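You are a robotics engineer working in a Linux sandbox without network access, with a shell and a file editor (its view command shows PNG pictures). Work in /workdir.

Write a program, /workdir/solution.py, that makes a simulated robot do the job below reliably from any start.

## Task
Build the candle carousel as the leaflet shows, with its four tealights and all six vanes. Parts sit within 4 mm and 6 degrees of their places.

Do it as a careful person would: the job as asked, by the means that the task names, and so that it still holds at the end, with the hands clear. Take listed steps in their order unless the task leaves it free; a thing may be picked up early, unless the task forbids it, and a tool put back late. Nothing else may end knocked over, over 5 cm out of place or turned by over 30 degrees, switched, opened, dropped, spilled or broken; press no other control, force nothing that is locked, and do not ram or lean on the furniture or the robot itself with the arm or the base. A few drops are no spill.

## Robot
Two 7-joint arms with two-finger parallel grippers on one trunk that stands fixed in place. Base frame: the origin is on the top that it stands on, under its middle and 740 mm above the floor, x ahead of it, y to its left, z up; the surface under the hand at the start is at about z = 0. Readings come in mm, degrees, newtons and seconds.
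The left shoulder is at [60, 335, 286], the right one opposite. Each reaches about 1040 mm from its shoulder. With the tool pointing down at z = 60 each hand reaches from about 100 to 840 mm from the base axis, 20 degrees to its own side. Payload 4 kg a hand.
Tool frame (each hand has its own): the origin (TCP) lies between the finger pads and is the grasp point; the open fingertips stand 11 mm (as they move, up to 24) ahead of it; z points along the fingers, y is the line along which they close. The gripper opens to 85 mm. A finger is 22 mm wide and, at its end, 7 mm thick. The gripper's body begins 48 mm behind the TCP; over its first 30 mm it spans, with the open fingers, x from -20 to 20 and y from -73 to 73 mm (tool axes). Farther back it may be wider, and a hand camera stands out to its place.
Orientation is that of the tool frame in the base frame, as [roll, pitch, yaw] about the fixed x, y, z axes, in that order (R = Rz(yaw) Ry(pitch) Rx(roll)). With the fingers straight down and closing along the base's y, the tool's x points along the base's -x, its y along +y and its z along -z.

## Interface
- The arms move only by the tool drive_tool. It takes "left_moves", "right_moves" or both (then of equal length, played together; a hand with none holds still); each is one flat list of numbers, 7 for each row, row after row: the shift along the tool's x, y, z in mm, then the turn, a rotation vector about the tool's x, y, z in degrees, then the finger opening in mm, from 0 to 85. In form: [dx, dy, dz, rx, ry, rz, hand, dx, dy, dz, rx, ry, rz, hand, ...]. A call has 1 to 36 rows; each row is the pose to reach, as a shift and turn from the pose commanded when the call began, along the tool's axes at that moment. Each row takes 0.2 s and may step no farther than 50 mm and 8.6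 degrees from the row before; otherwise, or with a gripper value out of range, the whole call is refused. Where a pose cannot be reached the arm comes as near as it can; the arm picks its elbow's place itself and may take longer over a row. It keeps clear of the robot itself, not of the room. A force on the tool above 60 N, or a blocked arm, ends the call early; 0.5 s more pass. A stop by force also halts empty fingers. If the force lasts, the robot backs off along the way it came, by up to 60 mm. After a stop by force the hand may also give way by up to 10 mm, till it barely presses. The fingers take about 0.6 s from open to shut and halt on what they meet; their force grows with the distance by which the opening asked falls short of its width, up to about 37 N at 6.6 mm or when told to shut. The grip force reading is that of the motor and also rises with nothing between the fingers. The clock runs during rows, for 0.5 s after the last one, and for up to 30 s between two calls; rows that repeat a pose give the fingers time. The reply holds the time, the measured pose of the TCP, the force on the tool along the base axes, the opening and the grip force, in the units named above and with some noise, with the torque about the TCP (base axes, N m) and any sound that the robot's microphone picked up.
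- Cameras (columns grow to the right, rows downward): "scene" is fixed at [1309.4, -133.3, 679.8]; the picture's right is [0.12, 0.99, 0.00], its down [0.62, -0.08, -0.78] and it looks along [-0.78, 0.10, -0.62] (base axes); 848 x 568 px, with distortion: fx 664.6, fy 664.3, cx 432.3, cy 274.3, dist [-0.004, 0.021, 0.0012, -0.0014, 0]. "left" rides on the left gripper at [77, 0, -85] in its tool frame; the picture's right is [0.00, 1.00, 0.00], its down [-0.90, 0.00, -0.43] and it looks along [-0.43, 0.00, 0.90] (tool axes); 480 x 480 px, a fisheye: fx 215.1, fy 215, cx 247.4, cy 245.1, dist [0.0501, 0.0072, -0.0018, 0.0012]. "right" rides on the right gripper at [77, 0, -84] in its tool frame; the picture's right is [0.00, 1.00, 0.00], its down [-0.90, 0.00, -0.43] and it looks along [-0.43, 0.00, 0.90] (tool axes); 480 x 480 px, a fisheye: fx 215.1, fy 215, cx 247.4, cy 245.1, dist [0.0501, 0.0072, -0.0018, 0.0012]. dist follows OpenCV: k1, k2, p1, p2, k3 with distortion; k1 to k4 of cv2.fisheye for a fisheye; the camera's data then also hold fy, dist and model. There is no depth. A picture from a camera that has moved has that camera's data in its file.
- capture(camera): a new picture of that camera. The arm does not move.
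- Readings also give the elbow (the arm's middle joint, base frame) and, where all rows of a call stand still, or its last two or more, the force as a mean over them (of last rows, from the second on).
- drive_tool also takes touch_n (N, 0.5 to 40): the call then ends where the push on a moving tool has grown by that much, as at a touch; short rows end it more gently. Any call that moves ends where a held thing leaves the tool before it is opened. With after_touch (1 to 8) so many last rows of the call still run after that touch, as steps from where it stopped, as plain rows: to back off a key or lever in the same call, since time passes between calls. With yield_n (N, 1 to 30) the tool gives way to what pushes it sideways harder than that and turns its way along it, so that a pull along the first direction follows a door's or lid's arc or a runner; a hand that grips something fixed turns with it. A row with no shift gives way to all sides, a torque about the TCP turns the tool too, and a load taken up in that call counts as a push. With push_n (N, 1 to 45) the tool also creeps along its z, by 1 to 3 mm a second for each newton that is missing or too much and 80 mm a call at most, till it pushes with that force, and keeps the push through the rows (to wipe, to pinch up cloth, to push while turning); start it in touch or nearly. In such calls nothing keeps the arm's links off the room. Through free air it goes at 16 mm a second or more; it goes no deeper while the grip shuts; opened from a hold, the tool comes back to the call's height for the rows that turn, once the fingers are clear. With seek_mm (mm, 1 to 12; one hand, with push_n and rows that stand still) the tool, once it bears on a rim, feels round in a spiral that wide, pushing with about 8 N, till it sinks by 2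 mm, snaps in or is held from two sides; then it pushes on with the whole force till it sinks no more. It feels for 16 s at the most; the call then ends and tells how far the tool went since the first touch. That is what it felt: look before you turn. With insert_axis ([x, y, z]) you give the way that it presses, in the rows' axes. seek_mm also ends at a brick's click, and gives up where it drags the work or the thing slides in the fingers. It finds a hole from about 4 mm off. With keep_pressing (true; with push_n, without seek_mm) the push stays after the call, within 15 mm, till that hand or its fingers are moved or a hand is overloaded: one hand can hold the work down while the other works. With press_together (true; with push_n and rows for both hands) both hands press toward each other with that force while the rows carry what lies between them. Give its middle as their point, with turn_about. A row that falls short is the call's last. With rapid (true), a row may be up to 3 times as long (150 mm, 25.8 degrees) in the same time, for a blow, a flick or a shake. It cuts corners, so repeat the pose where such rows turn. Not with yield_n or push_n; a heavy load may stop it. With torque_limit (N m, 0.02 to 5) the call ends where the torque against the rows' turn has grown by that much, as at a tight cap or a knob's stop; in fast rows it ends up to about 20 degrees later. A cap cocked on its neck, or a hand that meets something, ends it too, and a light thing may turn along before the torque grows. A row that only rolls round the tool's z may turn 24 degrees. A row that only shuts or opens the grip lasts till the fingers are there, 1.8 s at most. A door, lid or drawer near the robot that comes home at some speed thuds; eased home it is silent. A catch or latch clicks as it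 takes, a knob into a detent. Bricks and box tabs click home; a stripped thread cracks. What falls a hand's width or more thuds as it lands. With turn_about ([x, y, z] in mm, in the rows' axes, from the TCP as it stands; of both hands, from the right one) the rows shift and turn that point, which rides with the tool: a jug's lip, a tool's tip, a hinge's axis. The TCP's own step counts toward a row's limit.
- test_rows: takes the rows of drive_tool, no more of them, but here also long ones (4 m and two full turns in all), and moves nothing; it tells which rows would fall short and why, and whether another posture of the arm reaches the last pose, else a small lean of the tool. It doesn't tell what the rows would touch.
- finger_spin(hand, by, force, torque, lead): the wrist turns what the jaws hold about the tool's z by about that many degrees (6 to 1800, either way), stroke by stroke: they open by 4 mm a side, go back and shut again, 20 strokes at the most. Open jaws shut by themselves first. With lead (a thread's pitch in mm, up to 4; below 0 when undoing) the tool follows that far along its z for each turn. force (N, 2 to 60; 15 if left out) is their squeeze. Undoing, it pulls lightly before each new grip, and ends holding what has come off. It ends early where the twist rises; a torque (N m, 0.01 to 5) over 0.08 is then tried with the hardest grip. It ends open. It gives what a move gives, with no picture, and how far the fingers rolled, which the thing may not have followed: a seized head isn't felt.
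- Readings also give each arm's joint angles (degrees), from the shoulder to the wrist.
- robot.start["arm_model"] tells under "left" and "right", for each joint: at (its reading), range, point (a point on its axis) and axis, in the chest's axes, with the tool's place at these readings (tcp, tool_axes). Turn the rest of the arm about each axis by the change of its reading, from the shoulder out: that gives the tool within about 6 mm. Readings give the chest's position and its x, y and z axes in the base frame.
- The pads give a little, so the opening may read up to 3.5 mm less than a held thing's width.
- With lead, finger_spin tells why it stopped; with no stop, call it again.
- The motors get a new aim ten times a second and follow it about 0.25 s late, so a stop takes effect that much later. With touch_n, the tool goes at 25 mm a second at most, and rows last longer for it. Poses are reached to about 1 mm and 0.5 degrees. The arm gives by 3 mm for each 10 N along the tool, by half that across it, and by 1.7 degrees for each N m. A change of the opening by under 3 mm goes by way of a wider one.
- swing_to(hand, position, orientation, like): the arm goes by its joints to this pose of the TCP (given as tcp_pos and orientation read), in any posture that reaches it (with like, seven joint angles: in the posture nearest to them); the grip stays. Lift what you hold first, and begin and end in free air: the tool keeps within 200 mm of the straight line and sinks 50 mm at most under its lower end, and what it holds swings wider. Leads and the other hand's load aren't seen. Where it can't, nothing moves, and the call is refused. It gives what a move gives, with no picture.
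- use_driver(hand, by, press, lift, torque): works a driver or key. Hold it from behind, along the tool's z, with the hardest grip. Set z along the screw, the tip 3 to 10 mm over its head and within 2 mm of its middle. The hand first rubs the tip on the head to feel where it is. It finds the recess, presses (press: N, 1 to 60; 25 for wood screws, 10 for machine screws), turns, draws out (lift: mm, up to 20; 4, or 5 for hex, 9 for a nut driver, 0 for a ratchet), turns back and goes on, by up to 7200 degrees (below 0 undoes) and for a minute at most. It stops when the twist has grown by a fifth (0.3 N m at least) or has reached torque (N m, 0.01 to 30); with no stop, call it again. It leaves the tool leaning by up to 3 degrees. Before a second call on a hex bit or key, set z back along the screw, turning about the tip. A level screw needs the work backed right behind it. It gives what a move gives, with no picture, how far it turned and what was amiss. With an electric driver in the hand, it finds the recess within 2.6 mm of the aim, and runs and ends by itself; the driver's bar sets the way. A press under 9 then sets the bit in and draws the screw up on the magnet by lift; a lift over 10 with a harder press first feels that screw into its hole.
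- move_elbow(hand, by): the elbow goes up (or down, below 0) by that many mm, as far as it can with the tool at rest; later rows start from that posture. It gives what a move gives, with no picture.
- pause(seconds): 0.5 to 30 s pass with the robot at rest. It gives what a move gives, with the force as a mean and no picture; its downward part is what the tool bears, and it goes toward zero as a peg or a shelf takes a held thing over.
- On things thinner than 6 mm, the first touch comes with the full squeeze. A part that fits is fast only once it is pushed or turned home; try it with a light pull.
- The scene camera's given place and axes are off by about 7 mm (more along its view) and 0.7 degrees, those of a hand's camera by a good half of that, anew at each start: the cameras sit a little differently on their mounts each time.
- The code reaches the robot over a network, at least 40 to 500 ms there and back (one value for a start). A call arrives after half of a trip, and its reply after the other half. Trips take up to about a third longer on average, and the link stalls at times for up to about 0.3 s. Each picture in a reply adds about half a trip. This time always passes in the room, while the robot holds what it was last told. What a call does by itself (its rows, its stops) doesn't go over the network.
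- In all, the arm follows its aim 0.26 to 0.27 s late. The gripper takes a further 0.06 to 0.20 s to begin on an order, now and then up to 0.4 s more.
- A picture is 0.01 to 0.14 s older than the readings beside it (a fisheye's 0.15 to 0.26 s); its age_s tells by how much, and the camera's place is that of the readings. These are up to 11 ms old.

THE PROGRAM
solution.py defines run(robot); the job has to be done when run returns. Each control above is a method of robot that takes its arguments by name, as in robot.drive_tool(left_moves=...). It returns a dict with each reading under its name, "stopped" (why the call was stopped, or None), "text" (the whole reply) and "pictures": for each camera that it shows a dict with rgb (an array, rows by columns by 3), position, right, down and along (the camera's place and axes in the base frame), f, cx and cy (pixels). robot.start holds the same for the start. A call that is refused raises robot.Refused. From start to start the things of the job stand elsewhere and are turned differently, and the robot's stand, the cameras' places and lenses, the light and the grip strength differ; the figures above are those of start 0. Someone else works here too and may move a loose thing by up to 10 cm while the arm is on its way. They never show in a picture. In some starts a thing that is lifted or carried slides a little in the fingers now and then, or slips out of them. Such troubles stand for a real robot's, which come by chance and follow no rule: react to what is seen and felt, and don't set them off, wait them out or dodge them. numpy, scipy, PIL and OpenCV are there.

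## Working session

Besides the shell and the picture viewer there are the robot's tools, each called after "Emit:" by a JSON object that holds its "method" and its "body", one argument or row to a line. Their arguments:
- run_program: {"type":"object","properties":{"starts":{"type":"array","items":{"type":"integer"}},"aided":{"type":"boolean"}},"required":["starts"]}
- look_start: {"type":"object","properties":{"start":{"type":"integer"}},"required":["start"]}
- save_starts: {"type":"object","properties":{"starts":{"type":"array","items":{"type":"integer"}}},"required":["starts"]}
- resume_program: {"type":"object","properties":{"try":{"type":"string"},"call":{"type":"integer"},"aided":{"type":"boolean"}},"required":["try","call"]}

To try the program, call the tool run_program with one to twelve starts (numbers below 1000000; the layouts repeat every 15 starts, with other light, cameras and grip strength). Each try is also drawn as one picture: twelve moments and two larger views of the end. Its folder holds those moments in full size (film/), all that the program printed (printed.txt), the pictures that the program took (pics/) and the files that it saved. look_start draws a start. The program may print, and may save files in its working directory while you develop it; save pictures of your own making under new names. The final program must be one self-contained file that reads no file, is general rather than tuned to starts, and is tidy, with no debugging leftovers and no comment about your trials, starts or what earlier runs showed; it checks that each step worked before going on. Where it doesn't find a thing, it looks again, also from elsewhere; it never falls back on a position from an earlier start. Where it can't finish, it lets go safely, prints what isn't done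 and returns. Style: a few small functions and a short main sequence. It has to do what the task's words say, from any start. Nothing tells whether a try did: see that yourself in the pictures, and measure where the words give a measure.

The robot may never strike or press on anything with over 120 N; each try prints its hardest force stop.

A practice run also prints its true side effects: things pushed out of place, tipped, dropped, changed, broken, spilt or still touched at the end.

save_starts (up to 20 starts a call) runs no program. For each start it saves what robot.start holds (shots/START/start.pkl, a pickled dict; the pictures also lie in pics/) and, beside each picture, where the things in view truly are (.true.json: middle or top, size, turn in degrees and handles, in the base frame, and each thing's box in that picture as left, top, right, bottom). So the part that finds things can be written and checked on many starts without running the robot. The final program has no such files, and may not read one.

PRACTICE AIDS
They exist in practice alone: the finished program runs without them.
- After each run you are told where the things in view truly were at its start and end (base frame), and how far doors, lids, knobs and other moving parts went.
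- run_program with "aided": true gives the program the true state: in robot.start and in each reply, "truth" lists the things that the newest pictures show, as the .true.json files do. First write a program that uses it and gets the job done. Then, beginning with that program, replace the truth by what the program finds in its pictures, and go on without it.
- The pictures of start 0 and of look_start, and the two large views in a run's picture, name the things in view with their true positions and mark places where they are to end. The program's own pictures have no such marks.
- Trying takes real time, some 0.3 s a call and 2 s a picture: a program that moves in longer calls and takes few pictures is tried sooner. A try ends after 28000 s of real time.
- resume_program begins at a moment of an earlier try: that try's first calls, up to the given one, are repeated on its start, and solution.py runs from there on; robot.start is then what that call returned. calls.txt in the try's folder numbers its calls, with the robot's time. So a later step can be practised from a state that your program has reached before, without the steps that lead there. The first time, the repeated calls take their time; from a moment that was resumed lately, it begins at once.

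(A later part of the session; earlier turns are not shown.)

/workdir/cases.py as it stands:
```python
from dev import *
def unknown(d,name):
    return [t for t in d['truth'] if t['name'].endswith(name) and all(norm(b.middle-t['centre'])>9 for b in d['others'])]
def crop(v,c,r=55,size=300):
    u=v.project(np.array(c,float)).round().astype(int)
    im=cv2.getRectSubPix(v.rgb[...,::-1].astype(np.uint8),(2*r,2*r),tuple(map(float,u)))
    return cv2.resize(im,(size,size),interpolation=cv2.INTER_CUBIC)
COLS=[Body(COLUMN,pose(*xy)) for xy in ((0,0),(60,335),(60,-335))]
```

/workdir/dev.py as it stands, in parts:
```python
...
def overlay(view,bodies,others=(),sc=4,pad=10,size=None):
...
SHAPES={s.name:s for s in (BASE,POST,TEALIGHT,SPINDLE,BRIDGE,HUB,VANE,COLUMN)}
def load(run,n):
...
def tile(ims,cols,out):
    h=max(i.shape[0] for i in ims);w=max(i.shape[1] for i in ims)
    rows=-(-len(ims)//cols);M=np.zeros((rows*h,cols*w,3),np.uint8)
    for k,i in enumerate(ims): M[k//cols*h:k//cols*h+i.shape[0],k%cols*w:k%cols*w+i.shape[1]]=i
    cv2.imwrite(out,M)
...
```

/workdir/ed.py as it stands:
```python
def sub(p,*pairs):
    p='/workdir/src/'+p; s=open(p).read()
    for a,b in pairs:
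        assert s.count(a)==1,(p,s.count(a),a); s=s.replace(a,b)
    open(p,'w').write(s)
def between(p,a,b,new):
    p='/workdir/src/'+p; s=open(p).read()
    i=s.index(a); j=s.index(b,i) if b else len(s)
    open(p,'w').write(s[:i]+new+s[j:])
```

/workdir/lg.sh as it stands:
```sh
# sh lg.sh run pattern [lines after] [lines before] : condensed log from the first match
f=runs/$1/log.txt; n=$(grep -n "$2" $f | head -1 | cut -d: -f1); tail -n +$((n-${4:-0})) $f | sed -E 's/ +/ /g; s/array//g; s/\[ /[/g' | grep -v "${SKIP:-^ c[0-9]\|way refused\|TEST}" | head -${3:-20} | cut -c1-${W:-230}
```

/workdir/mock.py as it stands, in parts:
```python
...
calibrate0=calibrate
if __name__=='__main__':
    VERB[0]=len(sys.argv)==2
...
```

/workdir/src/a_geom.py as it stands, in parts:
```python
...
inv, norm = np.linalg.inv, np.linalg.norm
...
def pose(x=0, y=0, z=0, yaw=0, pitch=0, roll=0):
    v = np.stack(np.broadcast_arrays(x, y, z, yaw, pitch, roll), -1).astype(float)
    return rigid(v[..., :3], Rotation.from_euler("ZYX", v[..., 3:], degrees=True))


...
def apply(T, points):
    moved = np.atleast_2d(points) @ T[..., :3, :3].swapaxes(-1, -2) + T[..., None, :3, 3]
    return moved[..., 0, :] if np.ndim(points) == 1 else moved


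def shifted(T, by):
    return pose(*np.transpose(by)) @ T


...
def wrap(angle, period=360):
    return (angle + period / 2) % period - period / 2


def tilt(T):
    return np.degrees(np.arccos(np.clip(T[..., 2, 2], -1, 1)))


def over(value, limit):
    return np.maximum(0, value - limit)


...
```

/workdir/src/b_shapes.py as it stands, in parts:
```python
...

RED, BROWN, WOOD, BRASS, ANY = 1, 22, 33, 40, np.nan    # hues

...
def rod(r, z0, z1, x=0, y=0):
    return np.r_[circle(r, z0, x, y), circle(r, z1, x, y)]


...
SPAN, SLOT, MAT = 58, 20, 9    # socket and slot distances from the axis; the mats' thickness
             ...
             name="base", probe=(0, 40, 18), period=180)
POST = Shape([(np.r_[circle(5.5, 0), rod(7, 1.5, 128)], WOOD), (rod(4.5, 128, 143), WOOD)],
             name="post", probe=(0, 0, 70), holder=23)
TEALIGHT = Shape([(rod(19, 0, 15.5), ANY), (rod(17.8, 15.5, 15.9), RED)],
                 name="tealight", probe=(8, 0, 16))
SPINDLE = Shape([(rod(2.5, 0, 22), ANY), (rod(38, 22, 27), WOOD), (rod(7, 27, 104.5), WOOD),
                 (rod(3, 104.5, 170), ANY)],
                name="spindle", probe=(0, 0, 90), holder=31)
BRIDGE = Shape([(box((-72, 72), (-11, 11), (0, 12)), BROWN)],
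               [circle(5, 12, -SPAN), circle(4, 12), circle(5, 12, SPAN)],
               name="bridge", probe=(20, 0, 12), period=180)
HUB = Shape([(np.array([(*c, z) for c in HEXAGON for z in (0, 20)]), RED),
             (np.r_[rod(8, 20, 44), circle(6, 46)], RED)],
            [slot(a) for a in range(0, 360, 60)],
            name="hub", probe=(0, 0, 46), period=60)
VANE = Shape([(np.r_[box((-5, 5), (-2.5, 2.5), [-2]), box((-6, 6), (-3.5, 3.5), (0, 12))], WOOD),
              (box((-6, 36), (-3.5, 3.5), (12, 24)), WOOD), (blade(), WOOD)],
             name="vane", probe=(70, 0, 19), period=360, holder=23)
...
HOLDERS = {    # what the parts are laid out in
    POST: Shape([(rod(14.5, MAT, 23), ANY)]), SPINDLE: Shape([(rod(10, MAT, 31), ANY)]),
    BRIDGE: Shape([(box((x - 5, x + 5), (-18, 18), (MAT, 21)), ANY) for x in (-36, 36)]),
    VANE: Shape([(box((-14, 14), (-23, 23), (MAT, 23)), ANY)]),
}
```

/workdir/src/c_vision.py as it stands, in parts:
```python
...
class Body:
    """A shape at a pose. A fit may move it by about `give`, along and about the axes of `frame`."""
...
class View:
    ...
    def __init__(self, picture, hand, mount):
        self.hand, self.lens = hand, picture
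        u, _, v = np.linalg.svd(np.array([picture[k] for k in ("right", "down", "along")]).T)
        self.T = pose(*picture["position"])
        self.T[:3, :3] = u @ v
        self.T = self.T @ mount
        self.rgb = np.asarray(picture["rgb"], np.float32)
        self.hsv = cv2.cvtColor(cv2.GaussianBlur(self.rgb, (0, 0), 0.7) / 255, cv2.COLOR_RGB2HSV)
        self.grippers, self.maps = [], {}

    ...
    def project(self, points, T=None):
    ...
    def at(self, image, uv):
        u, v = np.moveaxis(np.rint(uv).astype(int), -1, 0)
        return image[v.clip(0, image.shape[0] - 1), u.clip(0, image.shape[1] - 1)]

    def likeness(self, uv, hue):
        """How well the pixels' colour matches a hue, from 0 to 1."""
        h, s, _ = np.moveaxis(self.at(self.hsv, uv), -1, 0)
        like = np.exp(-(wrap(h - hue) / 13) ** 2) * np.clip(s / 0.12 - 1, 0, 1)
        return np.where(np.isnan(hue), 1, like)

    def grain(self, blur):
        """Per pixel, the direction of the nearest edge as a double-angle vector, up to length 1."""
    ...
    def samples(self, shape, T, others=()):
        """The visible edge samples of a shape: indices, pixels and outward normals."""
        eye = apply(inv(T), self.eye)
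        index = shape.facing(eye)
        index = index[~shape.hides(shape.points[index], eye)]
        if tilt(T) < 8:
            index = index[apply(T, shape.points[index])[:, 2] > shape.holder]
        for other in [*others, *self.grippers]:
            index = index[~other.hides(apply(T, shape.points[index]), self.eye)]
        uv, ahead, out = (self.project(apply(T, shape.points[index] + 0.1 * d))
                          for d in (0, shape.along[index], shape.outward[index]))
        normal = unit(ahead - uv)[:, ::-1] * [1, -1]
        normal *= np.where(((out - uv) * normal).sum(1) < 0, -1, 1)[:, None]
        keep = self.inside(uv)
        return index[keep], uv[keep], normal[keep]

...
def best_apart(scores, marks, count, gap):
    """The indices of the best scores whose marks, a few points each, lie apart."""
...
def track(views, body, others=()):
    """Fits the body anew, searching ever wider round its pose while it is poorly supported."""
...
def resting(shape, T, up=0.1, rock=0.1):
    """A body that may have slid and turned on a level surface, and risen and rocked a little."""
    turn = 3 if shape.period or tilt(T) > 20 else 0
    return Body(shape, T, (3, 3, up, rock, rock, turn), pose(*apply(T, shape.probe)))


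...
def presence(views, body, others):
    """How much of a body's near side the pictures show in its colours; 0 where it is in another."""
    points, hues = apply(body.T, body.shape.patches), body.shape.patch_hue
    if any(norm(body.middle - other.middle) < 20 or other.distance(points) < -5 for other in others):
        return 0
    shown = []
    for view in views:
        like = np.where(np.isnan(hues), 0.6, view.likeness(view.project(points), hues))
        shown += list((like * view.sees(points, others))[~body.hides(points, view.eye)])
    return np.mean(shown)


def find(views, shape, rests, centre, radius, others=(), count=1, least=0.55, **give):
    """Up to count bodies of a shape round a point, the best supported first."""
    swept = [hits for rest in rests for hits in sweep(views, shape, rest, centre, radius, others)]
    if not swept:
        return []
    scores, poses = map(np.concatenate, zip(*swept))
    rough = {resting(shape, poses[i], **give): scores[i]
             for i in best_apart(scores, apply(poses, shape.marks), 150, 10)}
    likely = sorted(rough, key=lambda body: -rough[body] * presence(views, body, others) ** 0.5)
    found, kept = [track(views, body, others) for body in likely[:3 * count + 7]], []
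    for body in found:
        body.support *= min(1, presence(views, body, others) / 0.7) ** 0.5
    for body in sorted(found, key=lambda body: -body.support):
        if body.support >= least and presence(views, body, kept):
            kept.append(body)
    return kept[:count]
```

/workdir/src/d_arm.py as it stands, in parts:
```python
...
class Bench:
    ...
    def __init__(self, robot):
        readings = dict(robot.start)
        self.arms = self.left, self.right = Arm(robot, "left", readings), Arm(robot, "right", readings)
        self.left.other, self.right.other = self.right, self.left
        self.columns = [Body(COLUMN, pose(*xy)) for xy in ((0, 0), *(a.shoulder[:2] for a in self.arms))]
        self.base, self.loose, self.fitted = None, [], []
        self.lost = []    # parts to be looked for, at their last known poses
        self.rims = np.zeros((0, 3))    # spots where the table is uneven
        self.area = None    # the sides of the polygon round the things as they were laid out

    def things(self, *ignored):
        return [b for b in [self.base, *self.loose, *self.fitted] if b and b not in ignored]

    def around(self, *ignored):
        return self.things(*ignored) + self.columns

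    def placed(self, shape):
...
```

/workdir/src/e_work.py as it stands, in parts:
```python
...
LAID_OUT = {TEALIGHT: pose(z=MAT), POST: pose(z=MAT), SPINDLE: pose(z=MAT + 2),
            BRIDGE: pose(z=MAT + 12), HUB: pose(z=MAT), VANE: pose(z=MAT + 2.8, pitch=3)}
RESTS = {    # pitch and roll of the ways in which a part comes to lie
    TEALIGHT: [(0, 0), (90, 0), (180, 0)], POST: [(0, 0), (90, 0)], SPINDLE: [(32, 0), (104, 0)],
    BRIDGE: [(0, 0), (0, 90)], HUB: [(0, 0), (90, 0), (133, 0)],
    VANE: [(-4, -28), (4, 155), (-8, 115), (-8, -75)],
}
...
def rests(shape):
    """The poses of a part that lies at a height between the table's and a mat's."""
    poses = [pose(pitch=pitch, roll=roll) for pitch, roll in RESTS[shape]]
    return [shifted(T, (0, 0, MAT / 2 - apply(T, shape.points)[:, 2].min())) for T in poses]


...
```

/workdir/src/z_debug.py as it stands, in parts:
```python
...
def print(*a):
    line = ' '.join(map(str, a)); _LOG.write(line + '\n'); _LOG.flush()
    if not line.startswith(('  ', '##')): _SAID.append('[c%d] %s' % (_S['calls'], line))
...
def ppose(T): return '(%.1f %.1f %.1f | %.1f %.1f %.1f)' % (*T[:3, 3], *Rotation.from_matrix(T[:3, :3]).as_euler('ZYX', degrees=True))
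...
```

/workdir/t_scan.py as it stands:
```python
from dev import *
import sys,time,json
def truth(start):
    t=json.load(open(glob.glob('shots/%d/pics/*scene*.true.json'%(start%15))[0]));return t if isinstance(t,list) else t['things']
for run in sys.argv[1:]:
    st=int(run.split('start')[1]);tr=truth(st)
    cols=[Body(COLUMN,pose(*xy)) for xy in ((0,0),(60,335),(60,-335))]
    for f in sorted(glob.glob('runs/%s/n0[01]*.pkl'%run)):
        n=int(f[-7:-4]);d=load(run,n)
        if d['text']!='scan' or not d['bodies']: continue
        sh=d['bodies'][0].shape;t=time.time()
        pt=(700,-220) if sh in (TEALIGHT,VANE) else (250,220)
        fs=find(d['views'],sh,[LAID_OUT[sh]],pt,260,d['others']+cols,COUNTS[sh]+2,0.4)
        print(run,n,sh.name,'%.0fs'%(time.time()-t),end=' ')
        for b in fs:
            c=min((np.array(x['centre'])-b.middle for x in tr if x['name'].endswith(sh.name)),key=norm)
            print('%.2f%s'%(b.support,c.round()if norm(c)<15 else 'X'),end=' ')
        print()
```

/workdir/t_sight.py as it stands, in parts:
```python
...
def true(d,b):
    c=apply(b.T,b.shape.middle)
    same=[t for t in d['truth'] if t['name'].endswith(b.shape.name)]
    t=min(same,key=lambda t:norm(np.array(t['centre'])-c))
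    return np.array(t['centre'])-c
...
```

View /workdir/shots/114/pics/000_scene.png

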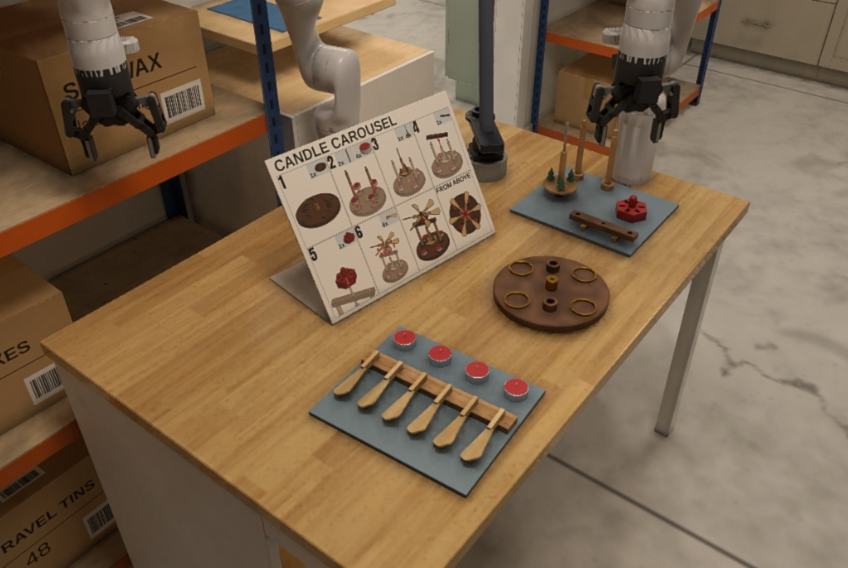

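```bash
cd /workdir && cat > t.py <<'E'
from ed import *
sub('a_geom.py',("RED, BROWN, WOOD, BRASS, ANY = 1, 22, 33, 40, np.nan","RED, BROWN, DOWEL, WOOD, BRASS, ANY = 1, 22, 29, 34, 40, np.nan")) if 'RED, BROWN' in open('src/a_geom.py').read() else sub('b_shapes.py',("RED, BROWN, WOOD, BRASS, ANY = 1, 22, 33, 40, np.nan","RED, BROWN, DOWEL, WOOD, BRASS, ANY = 1, 22, 29, 34, 40, np.nan"))
sub('b_shapes.py',("rod(7, 1.5, 128)], WOOD), (rod(4.5, 128, 143), WOOD)]","rod(7, 1.5, 128)], DOWEL), (rod(4.5, 128, 143), DOWEL)]"),
 ("(rod(38, 22, 27), WOOD), (rod(7, 27, 104.5), WOOD)","(rod(38, 22, 27), WOOD), (rod(7, 27, 104.5), DOWEL)"))
sub('c_vision.py',('''        """How well the pixels' colour matches a hue, from 0 to 1."""
        h, s, _ = np.moveaxis(self.at(self.hsv, uv), -1, 0)
        like = np.exp(-(wrap(h - hue) / 13) ** 2) * np.clip(s / 0.12 - 1, 0, 1)
''','''        """How well the pixels' colour matches a hue, from 0 to 1. Overexposed, orange turns yellow."""
        h, s, v = np.moveaxis(self.at(self.hsv, uv), -1, 0)
        miss = wrap(h - hue)
        miss -= np.clip(miss, 0, 0.4 * abs(wrap(h))) * (v > 0.96)
        like = np.exp(-(miss / 13) ** 2) * np.clip(s / 0.12 - 1, 0, 1)
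'''))
sub('d_arm.py',("        self.base, self.loose, self.fitted = None, [], []\n","        self.base, self.loose, self.fitted, self.holders = None, [], [], []\n"),
 ("        return self.things(*ignored) + self.columns\n","        return self.things(*ignored) + self.holders + self.columns\n"))
E
python3 t.py
cat > t_drop.py <<'E'
from cases import *
import sys,time,json
CASES=[('016_start2',49,VANE),('016_start8',45,VANE),('016_start13',48,VANE),('016_start10',42,VANE),('015_start9',17,TEALIGHT),('015_start9',22,TEALIGHT),('015_start9',25,TEALIGHT),
('016_start3',30,SPINDLE),('016_start3',31,SPINDLE),('016_start7',26,POST),('016_start14',29,POST),('016_start14',32,POST),('016_start5',38,BRIDGE),('016_start14',42,BRIDGE),('016_start8',35,BRIDGE),('016_start13',39,HUB)]
def holders(run):
    st=int(run.split('start')[1])
    t=json.load(open(glob.glob('shots/%d/pics/*scene*.true.json'%(st%15))[0]));t=t if isinstance(t,list) else t['things']
    out=[]
    for x in t:
        sh=SHAPES[x['name'].split()[1]]
        if sh in HOLDERS:
            T=pose(yaw=x['yaw'])@LAID_OUT[sh];T=shifted(T,(np.array(x['centre'])-apply(T,sh.middle))*[1,1,0])
            out.append(Body(HOLDERS[sh],pose(*T[:2,3],0,x['yaw'])))
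    return out
if __name__=='__main__':
  ims=[]
  for k in map(int,sys.argv[2:]):
    run,n,sh=CASES[k];d=load(run,n);u=unknown(d,sh.name);t=time.time()
    if not u: print(k,run,n,'no truth');continue
    c=np.array(u[0]['centre']);R=float(sys.argv[1])
    fs=find(d['views'],sh,[LAID_OUT[sh],*rests(sh)],c+[.3*R,-.3*R,0],R,d['others']+COLS+holders(run),3,0.3,up=2,rock=3)
    print(k,run,n,sh.name,c,'y%d t%d'%(u[0]['yaw'],u[0]['tilt']),'dist %d'%norm(d['views'][0].eye-c),'%.0fs'%(time.time()-t),' | '.join('s%.2f d%d %s t%d'%(b.support,norm(b.middle-c),ppose(b.T)[ppose(b.T).index('|')+1:],tilt(b.T)) for b in fs),flush=True)
    ims+=[crop(v,c,45,250) for v in d['views']][:3]+[overlay(d['views'][0],fs[:1],d['others'],size=250)]
    ims+=[np.zeros((250,250,3),np.uint8)]*(-len(ims)%4)
  tile(ims,4,'v/d%s.png'%sys.argv[2])
E
(python3 t_drop.py 160 0 1 2 3 > m1.txt 2>&1 &); python3 t_scan.py 016_start14 2>&1 | cut -c1-200;  python3 t_drop.py 160 4 5 6 7 8; cat m1.txt
```

```text
016_start14 3 hub 3s 0.97[ 1. -0. -0.] 
016_start14 4 bridge 13s 0.91[1. 0. 0.] 
016_start14 5 spindle 12s 0.88[ 2. -1.  0.] 
016_start14 6 post 11s 0.87[ 0. -1.  0.] 0.85[-0. -2.  1.] 
016_start14 8 tealight 7s 0.99[ 0. -2.  0.] 0.99[ 1. -1. -0.] 0.97[ 1. -1.  0.] 0.95[-0. -0.  0.] 
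016_start14 9 vane 42s 0.93[ 1. -2.  0.] 0.86[ 1. -2.  0.] 0.68X 0.64X 0.62X 0.60X 0.56X 0.53X 
4 015_start9 17 tealight [555.  47.  32.] y-152 t13 dist 288 22s s0.84 d5  0.0 -7.2 -0.3) t7 | s0.76 d32  -179.6 -4.7 178.3) t175
5 015_start9 22 tealight [ 497. -169.    8.] y109 t0 dist 305 25s s0.91 d3  178.2 0.9 -178.9) t178 | s0.64 d192  -1.3 82.0 -34.4) t83 | s0.49 d140  -133.6 80.0 9.9) t80
6 015_start9 25 tealight [ 483. -151.    8.] y-81 t0 dist 304 25s s0.90 d1  -0.0 -2.3 1.2) t2 | s0.65 d200  -41.0 88.2 106.5) t90 | s0.61 d109  -88.7 70.9 171.5) t108
7 016_start3 30 spindle [257.  82.  84.] y95 t30 dist 244 38s s0.81 d2  -132.1 30.2 -2.1) t30 | s0.46 d166  -91.9 63.8 118.2) t102 | s0.42 d164  140.0 76.8 -178.8) t103
8 016_start3 31 spindle [337.  85.  73.] y56 t43 dist 192 37s s0.37 d173  106.5 39.7 22.1) t44 | s0.33 d82  -16.8 27.9 10.0) t29 | s0.32 d47  119.8 30.3 -9.3) t31
0 016_start2 49 vane [ 866. -164.   11.] y-75 t115 dist 317 58s s0.75 d2  -76.8 -6.9 118.9) t118 | s0.51 d24  97.2 -1.6 3.9) t4
1 016_start8 45 vane [653. -53.  19.] y-6 t87 dist 380 51s s0.87 d125  -151.7 -3.1 2.8) t4 | s0.76 d212  30.6 -4.3 -28.9) t29 | s0.75 d91  -150.8 -2.9 2.4) t3
2 016_start13 48 vane [671. -86.  11.] y-20 t32 dist 386 60s s0.78 d7  -20.1 2.2 155.6) t155
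3 016_start10 42 vane [ 693. -135.   12.] y-68 t28 dist 312 56s s0.76 d3  -71.2 -3.8 -1.7) t4 | s0.50 d93  35.0 -1.3 -5.9) t6
```

```bash
cd /workdir && cat > t.py <<'E'
from ed import *
sub('c_vision.py',('''        """How well the pixels' colour matches a hue, from 0 to 1. Overexposed, orange turns yellow."""
        h, s, v = np.moveaxis(self.at(self.hsv, uv), -1, 0)
        miss = wrap(h - hue)
        miss -= np.clip(miss, 0, 0.4 * abs(wrap(h))) * (v > 0.96)
        like = np.exp(-(miss / 13) ** 2) * np.clip(s / 0.12 - 1, 0, 1)
''','''        """How well the pixels' colour matches a hue, from 0 to 1."""
        h, s, _ = np.moveaxis(self.at(self.hsv, uv), -1, 0)
        like = np.exp(-(wrap(h - hue) / 13) ** 2) * np.clip(s / 0.12 - 1, 0, 1)
'''),
('''        self.rgb = np.asarray(picture["rgb"], np.float32)
''','''        self.rgb = np.array(picture["rgb"], np.float32)
        red, green, blue = np.moveaxis(self.rgb, -1, 0)
        red += (red > 245) * over(green + 0.7 * (green - blue), red)    # overexposed wood would be yellow
'''))
E
python3 t.py
cat > t.py <<'E'
from cases import *
d=load('016_start14',9)
ims=[]
for v in d['views']:
    uv=np.stack(np.meshgrid(np.arange(480),np.arange(480)),-1)
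    l=v.likeness(uv,WOOD)
    c=v.project(np.array([760,-280,22.])).astype(int)
    sl=np.s_[c[1]-100:c[1]+100,c[0]-100:c[0]+100]
    ims+=[cv2.resize(i[sl],(500,500),interpolation=cv2.INTER_NEAREST) for i in ((v.rgb[...,::-1]*.8).clip(0,255).astype(np.uint8),np.dstack([l*255,norm(v.grain(1.8),axis=2)*255,l*255]).astype(np.uint8))]
tile(ims[::2]+ims[1::2],3,'v/a.png')
E
python3 t.py; sed -i 's/if d\[.text.\]!=.scan. or not d\[.bodies.\]: continue/if d["text"]!="scan" or not d["bodies"] or os.environ.get("ONLY",d["bodies"][0].shape.name)!=d["bodies"][0].shape.name: continue/; s/^import sys,time,json/import sys,time,json,os/' t_scan.py; ONLY=vane python3 t_scan.py 016_start14
```

```text
016_start14 9 vane 36s 0.95[ 1. -2.  0.] 0.93[ 1. -1.  0.] 0.90[ 1. -1.  0.] 0.90[ 1. -1.  0.] 0.89[ 1. -2.  0.] 0.89[ 0. -2.  0.] 0.65X 0.64X 
```

View /workdir/v/a.png

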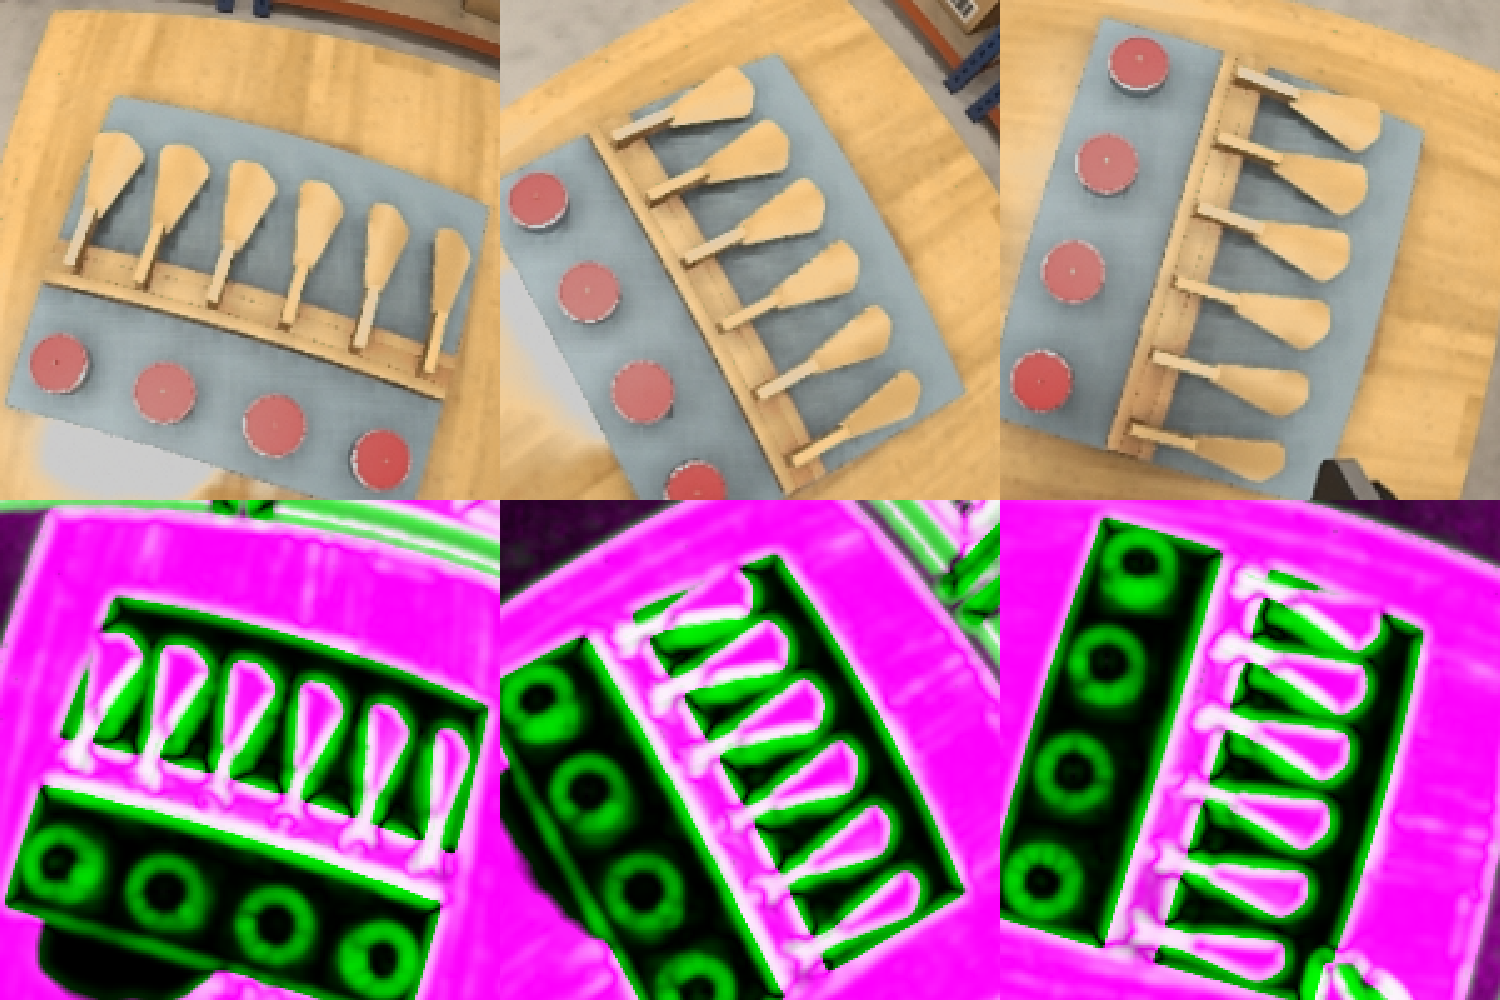

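View /workdir/v/d0.png

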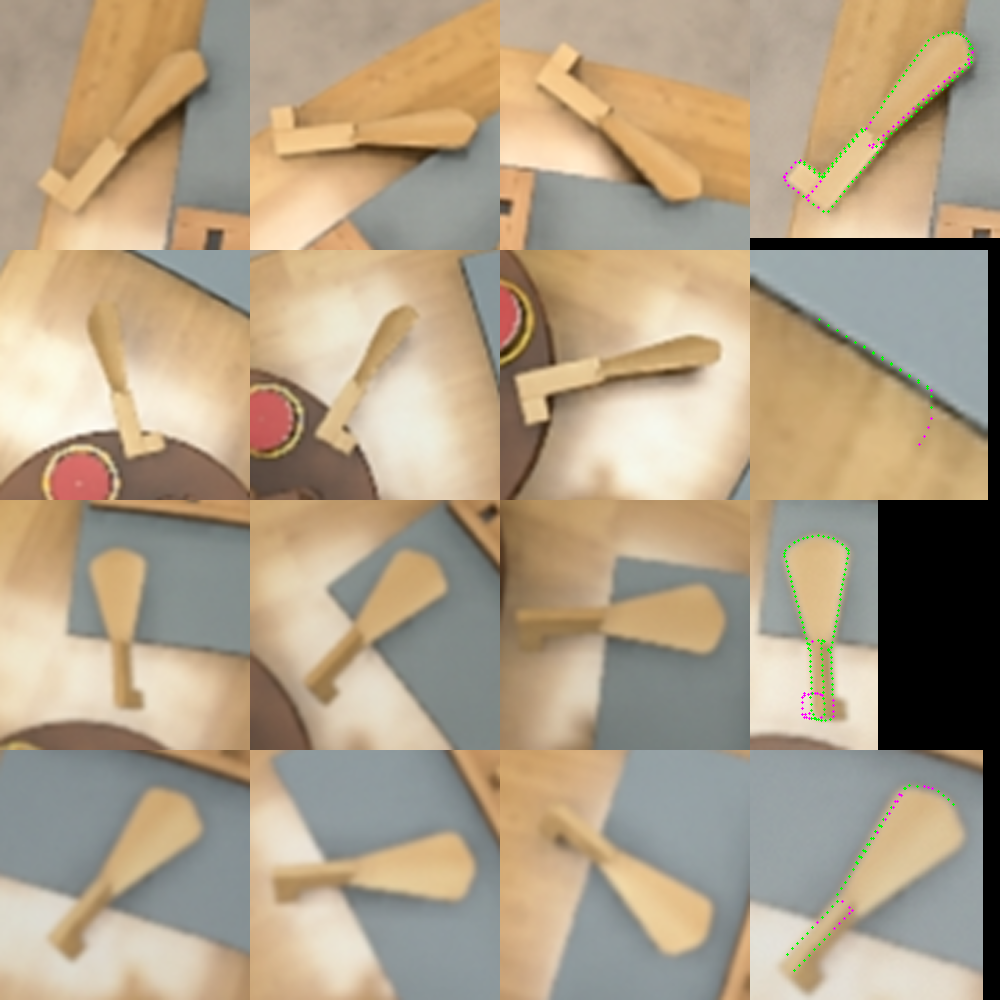

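```bash
cd /workdir && cat > t.py <<'E'
from ed import *
sub('c_vision.py',("        if tilt(T) < 8:\n","        if tilt(T) < 8 and T[2, 3] > MAT - 2:\n"))
between('c_vision.py','def find(views',None,'''def find(views, shape, rests, centre, radius, others=(), count=1, least=0.55, **give):
    """Up to count bodies of a shape round a point, the best supported first."""
    found, kept = [], []
    for swept in filter(None, (list(sweep(views, shape, rest, centre, radius, others)) for rest in rests)):
        scores, poses = map(np.concatenate, zip(*swept))
        rough = {resting(shape, poses[i], **give): scores[i]
                 for i in best_apart(scores, apply(poses, shape.marks), 120, 10)}
        likely = sorted(rough, key=lambda body: -rough[body] * presence(views, body, others) ** 0.5)
        found += [track(views, body, others) for body in likely[:3 * count + 7 // len(rests)]]
    for body in found:
        body.support *= min(1, presence(views, body, others) / 0.7) ** 0.5
    note("found", None, sorted(found, key=lambda body: -body.support)[:4] * (len(rests) > 1))  #D
    for body in sorted(found, key=lambda body: -body.support):
        if body.support >= least and presence(views, body, kept):
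            kept.append(body)
    return kept[:count]

''')
sub('e_work.py',("    VANE: [(-4, -28), (4, 155), (-8, 115), (-8, -75)],","    VANE: [(0, -28), (4, 155), (-5, 115), (0, 88), (-5, -65), (-5, -92)],"))
E
python3 t.py
cat >> dev.py <<'E'
def note(text,views=None,bodies=(),*a):
    if text=='found' and bodies: print('     ',' | '.join('s%.2f %s'%(b.support,ppose(b.T)) for b in bodies))
E
(python3 t_drop.py 30 0 1 2 3 > m1.txt 2>&1 &); python3 t_drop.py 30 4 5 6 7 8 9 10 11 12 13 14 15; cat m1.txt
```

```text
      s0.88 (555.69 46.46 21.27 | -0.2 -1.9 6.0) | s0.86 (555.55 44.97 36.37 | -178.6 -4.7 174.4) | s0.86 (555.69 47.09 23.86 | -0.5 -4.5 7.4) | s0.85 (555.34 43.48 15.30 | -0.0 1.5 -2.5)
4 015_start9 17 tealight [555.  47.  32.] y-152 t13 dist 288 19s s0.88 d3  -0.2 -1.9 6.0) t6 | s0.36 d22  59.3 80.5 -123.3) t95 | s0.34 d26  -19.1 77.8 153.0) t100
      s0.91 (496.06 -168.42 3.96 | 0.0 1.0 0.2) | s0.89 (496.50 -168.69 1.58 | 0.0 1.1 0.1) | s0.89 (496.39 -168.44 3.72 | -0.0 -1.4 1.1) | s0.89 (496.41 -168.25 13.68 | 174.8 -0.9 -178.8)
5 015_start9 22 tealight [ 497. -169.    8.] y109 t0 dist 305 21s s0.91 d4  0.0 1.0 0.2) t0
      s0.90 (483.23 -151.28 2.51 | -0.0 -3.3 -0.0) | s0.90 (483.03 -151.11 2.69 | -0.0 -1.6 2.2) | s0.90 (484.27 -150.60 -0.52 | 0.0 -5.5 0.5) | s0.89 (484.11 -151.20 2.41 | -0.2 -7.3 1.8)
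6 015_start9 25 tealight [ 483. -151.    8.] y-81 t0 dist 304 22s s0.90 d2  -0.0 -3.3 -0.0) t3
      s0.82 (281.67 116.37 8.60 | -95.3 26.1 15.8) | s0.81 (281.76 116.43 8.45 | -131.2 30.2 -1.6) | s0.81 (281.73 116.41 8.29 | -98.5 26.9 14.4) | s0.81 (281.62 116.35 8.87 | -115.1 29.5 6.4)
7 016_start3 30 spindle [257.  82.  84.] y95 t30 dist 244 25s s0.82 d2  -95.3 26.1 15.8) t30 | s0.41 d24  -0.1 -1.9 2.7) t3 | s0.39 d72  -138.8 59.2 169.9) t120
      s0.36 (365.29 9.93 2.32 | 145.3 30.1 4.2) | s0.35 (372.64 15.35 -6.13 | 126.1 28.8 -7.9) | s0.34 (369.78 35.73 8.03 | 123.4 29.7 -7.8) | s0.34 (376.02 39.91 1.07 | 139.5 29.3 -5.0)
8 016_start3 31 spindle [337.  85.  73.] y56 t43 dist 192 30s s0.36 d45  145.3 30.1 4.2) t30 | s0.34 d22  123.4 29.7 -7.8) t30 | s0.33 d22  170.6 33.0 -5.7) t33
      s0.74 (351.10 206.46 13.18 | -101.4 86.1 94.9) | s0.73 (351.25 205.48 15.09 | 66.4 86.5 -97.3) | s0.72 (351.13 205.67 14.55 | -13.4 89.5 -177.0) | s0.72 (350.95 205.11 16.51 | 67.9 75.2 -95.7)
9 016_start7 26 post [281. 226.  16.] y-106 t90 dist 343 21s s0.74 d3  -101.4 86.1 94.9) t90 | s0.47 d75  -2.2 -16.3 15.0) t22 | s0.38 d78  1.7 11.6 16.0) t19
      s0.86 (245.52 274.97 13.57 | -71.4 72.7 -49.8) | s0.81 (246.74 274.57 6.99 | -53.4 71.6 -31.7) | s0.72 (245.33 274.69 15.21 | -88.6 73.5 -68.3) | s0.72 (375.57 227.06 44.68 | -11.8 75.7 -171.8)
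10 016_start14 29 post [312. 250.  32.] y-13 t77 dist 288 29s s0.86 d4  -71.4 72.7 -49.8) t78 | s0.40 d40  0.3 -12.8 -3.0) t13
      s0.81 (666.39 -59.17 0.03 | -0.0 -0.2 0.6) | s0.81 (666.42 -59.16 0.62 | -0.0 -0.2 0.6) | s0.81 (666.37 -59.19 -0.08 | -0.0 -0.2 0.6) | s0.81 (666.39 -59.19 -0.09 | -0.0 -0.2 0.6)
11 016_start14 32 post [666. -62.  72.] y-70 t0 dist 243 19s s0.81 d2  -0.0 -0.2 0.6) t0
      s0.88 (416.34 108.85 0.87 | -2.3 0.3 0.6) | s0.88 (416.47 108.71 1.16 | -2.3 2.2 -0.7) | s0.88 (416.54 108.73 0.98 | 177.7 -2.7 0.5) | s0.88 (416.44 108.79 0.99 | -2.3 1.3 0.0)
12 016_start5 38 bridge [416. 110.   6.] y178 t0 dist 306 30s s0.88 d1  -2.3 0.3 0.6) t0 | s0.33 d55  33.6 6.8 -5.1) t8
      s0.92 (486.56 130.83 33.65 | -24.9 -1.0 100.5) | s0.91 (486.89 130.80 35.06 | -24.9 -0.4 100.6) | s0.91 (486.74 130.89 35.46 | -24.8 -1.2 100.2) | s0.91 (486.92 130.76 34.84 | -24.9 -0.3 100.6)
13 016_start14 42 bridge [485. 125.  35.] y156 t78 dist 280 30s s0.92 d2  -24.9 -1.0 100.5) t100 | s0.38 d25  154.9 4.2 2.1) t4
      s0.96 (406.25 -104.36 12.53 | 49.6 -9.3 0.5) | s0.95 (406.22 -104.18 12.47 | 49.6 -9.7 1.4) | s0.95 (405.96 -104.17 12.14 | 49.6 -9.3 2.6) | s0.95 (405.95 -104.25 11.31 | 49.6 -9.4 2.4)
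14 016_start8 35 bridge [ 406. -106.   18.] y-130 t9 dist 311 28s s0.96 d1  49.6 -9.3 0.5) t9 | s0.64 d56  49.8 -7.5 4.4) t8
      s0.98 (400.82 165.13 5.30 | 21.6 5.0 7.4) | s0.98 (400.77 165.19 5.54 | 21.6 5.1 7.6) | s0.98 (400.83 165.18 6.24 | 21.6 4.7 7.3) | s0.98 (400.78 165.25 6.05 | 21.5 4.9 7.6)
15 016_start13 39 hub [405. 164.  28.] y-99 t10 dist 285 29s s0.98 d1  21.6 5.0 7.4) t8
      s0.78 (864.80 -116.65 18.96 | -76.8 -3.5 128.2) | s0.77 (867.52 -114.77 11.79 | -77.2 -7.8 119.3) | s0.77 (866.83 -115.64 12.48 | -76.8 -3.1 131.3) | s0.77 (866.79 -115.86 12.66 | -75.8 -0.6 130.3)
0 016_start2 49 vane [ 866. -164.   11.] y-75 t115 dist 317 53s s0.78 d3  -76.8 -3.5 128.2) t128 | s0.49 d28  -84.2 -4.6 -94.4) t94 | s0.42 d23  -74.6 1.2 3.7) t3
      s0.83 (608.59 -24.02 21.12 | -6.9 0.9 98.1) | s0.83 (608.71 -24.07 21.30 | -6.7 1.6 98.0) | s0.82 (609.44 -25.03 26.12 | -5.8 6.3 98.3) | s0.82 (608.73 -23.91 20.14 | -6.9 1.0 98.4)
1 016_start8 45 vane [653. -53.  19.] y-6 t87 dist 380 51s s0.83 d11  -6.9 0.9 98.1) t98 | s0.48 d18  -178.1 -21.0 99.1) t98 | s0.39 d50  -75.9 7.0 4.9) t8
      s0.88 (622.78 -76.41 2.44 | -20.0 2.2 -31.1) | s0.88 (623.26 -75.62 1.95 | -19.8 4.3 -28.1) | s0.87 (623.70 -76.33 -1.14 | -20.2 -1.0 -30.9) | s0.86 (623.20 -75.58 2.81 | -20.1 1.8 -27.9)
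2 016_start13 48 vane [671. -86.  11.] y-20 t32 dist 386 56s s0.88 d2  -20.0 2.2 -31.1) t31 | s0.31 d25  135.9 2.7 -0.1) t2
      s0.82 (669.59 -93.51 3.04 | -68.1 3.2 -25.1) | s0.80 (669.55 -93.14 4.70 | -68.0 4.1 -23.8) | s0.80 (670.76 -94.46 -5.30 | -69.3 -4.8 -26.9) | s0.80 (669.36 -93.68 2.44 | -68.8 -0.2 -26.7)
3 016_start10 42 vane [ 693. -135.   12.] y-68 t28 dist 312 61s s0.82 d1  -68.1 3.2 -25.1) t25
```

```bash
cd /workdir && cat > t.py <<'E'
from ed import *
sub('c_vision.py',("np.isnan(hues), 0.6,","np.isnan(hues), 0.5,"),("others) / 0.7) ** 0.5","others) / 0.72) ** 0.5"))
sub('e_work.py',("SPINDLE: [(32, 0), (104, 0)]","SPINDLE: [(31, 0), (45, 0), (104, 0)]"),("POST: [(0, 0), (90, 0)]","POST: [(0, 0), (90, 0), (75, 0)]"))
E
python3 t.py; (python3 t_drop.py 160 0 1 2 3 > m1.txt 2>&1 &);python3 t_drop.py 160 8 5 9 12 13 15| grep -v '^   '; sleep 45; grep -v '^   ' m1.txt; SKIP='way refused' sh lg.sh 016_start3 'locate .n30' 22 0
```

```text
8 016_start3 31 spindle [337.  85.  73.] y56 t43 dist 192 76s s0.36 d170  107.1 41.9 17.2) t44 | s0.35 d75  0.0 -1.4 -1.4) t1 | s0.33 d152  19.2 46.6 5.8) t46
5 015_start9 22 tealight [ 497. -169.    8.] y109 t0 dist 305 41s s0.91 d2  0.0 0.9 -0.6) t1 | s0.63 d191  -8.4 82.1 -41.4) t84 | s0.50 d128  179.8 -0.3 179.2) t179
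9 016_start7 26 post [281. 226.  16.] y-106 t90 dist 343 56s s0.74 d2  52.9 88.9 -110.7) t90 | s0.52 d102  0.0 2.7 1.6) t3 | s0.49 d240  1.7 -10.4 -18.1) t20
12 016_start5 38 bridge [416. 110.   6.] y178 t0 dist 306 46s s0.88 d1  177.7 -2.5 0.6) t2 | s0.31 d59  34.3 -0.7 -4.7) t4
13 016_start14 42 bridge [485. 125.  35.] y156 t78 dist 280 45s s0.93 d2  -24.7 -3.2 100.7) t100
15 016_start13 39 hub [405. 164.  28.] y-99 t10 dist 285 53s s0.98 d1  21.3 5.1 7.3) t8
0 016_start2 49 vane [ 866. -164.   11.] y-75 t115 dist 317 128s s0.80 d2  -75.3 -3.1 119.9) t119 | s0.54 d23  88.0 4.1 161.1) t160 | s0.52 d32  127.9 2.1 -8.3) t8
1 016_start8 45 vane [653. -53.  19.] y-6 t87 dist 380 128s s0.82 d11  -6.7 2.5 98.3) t98 | s0.77 d212  29.5 -0.6 -27.9) t27 | s0.68 d93  -148.6 2.9 5.9) t6
## locate [n30] | spindle (281.6 116.3 9.1 | -129.1 30.1 -0.6) s0.81 TRUE d[1.5 -0.7 1.3] y95 t30 UNKNOWN spindle[257. 82. 84.] y95 t30
 c260 t472/1042 l n20 d[25. -56.5 82.8] p[266.8 159.4 139.3] o[82.9 20.2 -0. ] F[0.1 0.5 -0.2] w85.2 j-42,31,-78,138,27,27,41 e652 
 ELBOW {'hand': 'left', 'by': 400} [149.2, 370.6, 700.1]
 c264 t479/1052 l n12 d[32.7 33.8 37.3] p[227.7 120.9 115.4] o[127.5 4.8 -0.1] F[0.3 0.9 -0.9] w85.2 j49,12,-1,138,0,24,0 e696 
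 c267 t483/1059 l n12 d[-4.7 54.6 -24.4] p[180.2 92.6 140. ] o[172.6 20. 0.1] F[0.5 0.5 0.7] w85.2 j134,12,57,142,20,26,-88 e697 
## locate [n31] UNKNOWN spindle[337. 85. 73.] y56 t43
 c270 t509/1124 l n11 d[88.5 43.8 -41.5] p[242.5 40.5 209.3] o[-133.8 19.8 0.2] F[1.2 -0.2 -0.7] w85.2 j117,26,61,110,-3,61,-101 e662 
## locate [n32] UNKNOWN spindle[337. 85. 73.] y56 t43
## seek cpu 216
ASSISTED spindle
 c273 t546/1276 l n20 d[101.1 -13.9 152.6] p[334.9 156.4 100. ] o[92.7 20. -0. ] F[0.1 -0.2 -0.6] w85.2 j21,21,9,135,-52,28,122 e678 
 c276 t549/1280 l n8 d[48.4 63. -108.7] p[271.5 145. 218.9] o[137.9 20.1 0. ] F[-0.3 -0.1 -0.2] w85.2 j33,-10,-5,137,-4,32,6 e699 
 c279 t553/1285 l n8 d[-4.3 50.5 124.7] p[266.7 81.4 99.8] o[-177.3 19.8 -0.1] F[0.4 0.4 -0.6] w85.2 j60,21,-9,135,54,27,-121 e677 
## locate [n33] | spindle (291.8 124.7 8.5 | -46.0 42.6 -3.2) s0.66 TRUE d[2. -1.6 2.1] y56 t43 UNKNOWN spindle[337. 85. 73.] y56 t43
## plan spindle left True cost 36 ((0, 0, 150), ([-4., -1., 157., 15., -30., 0.]), ([369., 56., 127., -31., 12., 8.]))
 c282 t584/1340 l n17 d[87.9 23.5 -83.3] p[322.1 60.2 207.7] o[75.4 16.3 3.9] F[-1. -0.4 0.1] w30.1 j-19,43,-84,110,34,58,29 e598 
 ELBOW {'hand': 'left', 'by': 400} [158.0, 285.7, 693.7]
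 c284 t592/1347 l n17 d[6.7 -58.6 -3.3] p[376.4 39.7 209.3] o[-31.5 12.2 7.9] F[0.3 0.4 0.5] w30.1 j31,33,-24,83,16,80,154 e639 
 c285 t593/1348 l n2 d[-3. -2. 14.1] p[376.9 40.5 194.6] o[-31.4 12.2 7.9] F[0.1 -0.9 0. ] w30.1 j31,34,-24,85,16,77,153 e630 touch_n=5 
 c287 t596/1352 r n13 d[84.7 66.7 78.4] p[535. -186.2 251.7] o[-156.5 -13.8 -0.1] F[-0.5 0.7 0.3] w85.2 j15,38,-4,62,3,92,4 e614 
 c288 t599/1355 r n13 d[74.2 -68.2 49.7] p[562.1 -100.5 185.8] o[129.8 -25.2 0.1] F[0.4 0.1 0.2] w85.2 j14,46,4,63,-25,83,-55 e572 
## pre-grasp [n34] | spindle (291.3 125.3 8.7 | -45.9 42.8 -3.2) s0.72 TRUE d[2.2 -2.2 2.1] y56 t43 was (291.8 124.7 8.5 | -46.0 42.6 -3.2)
```

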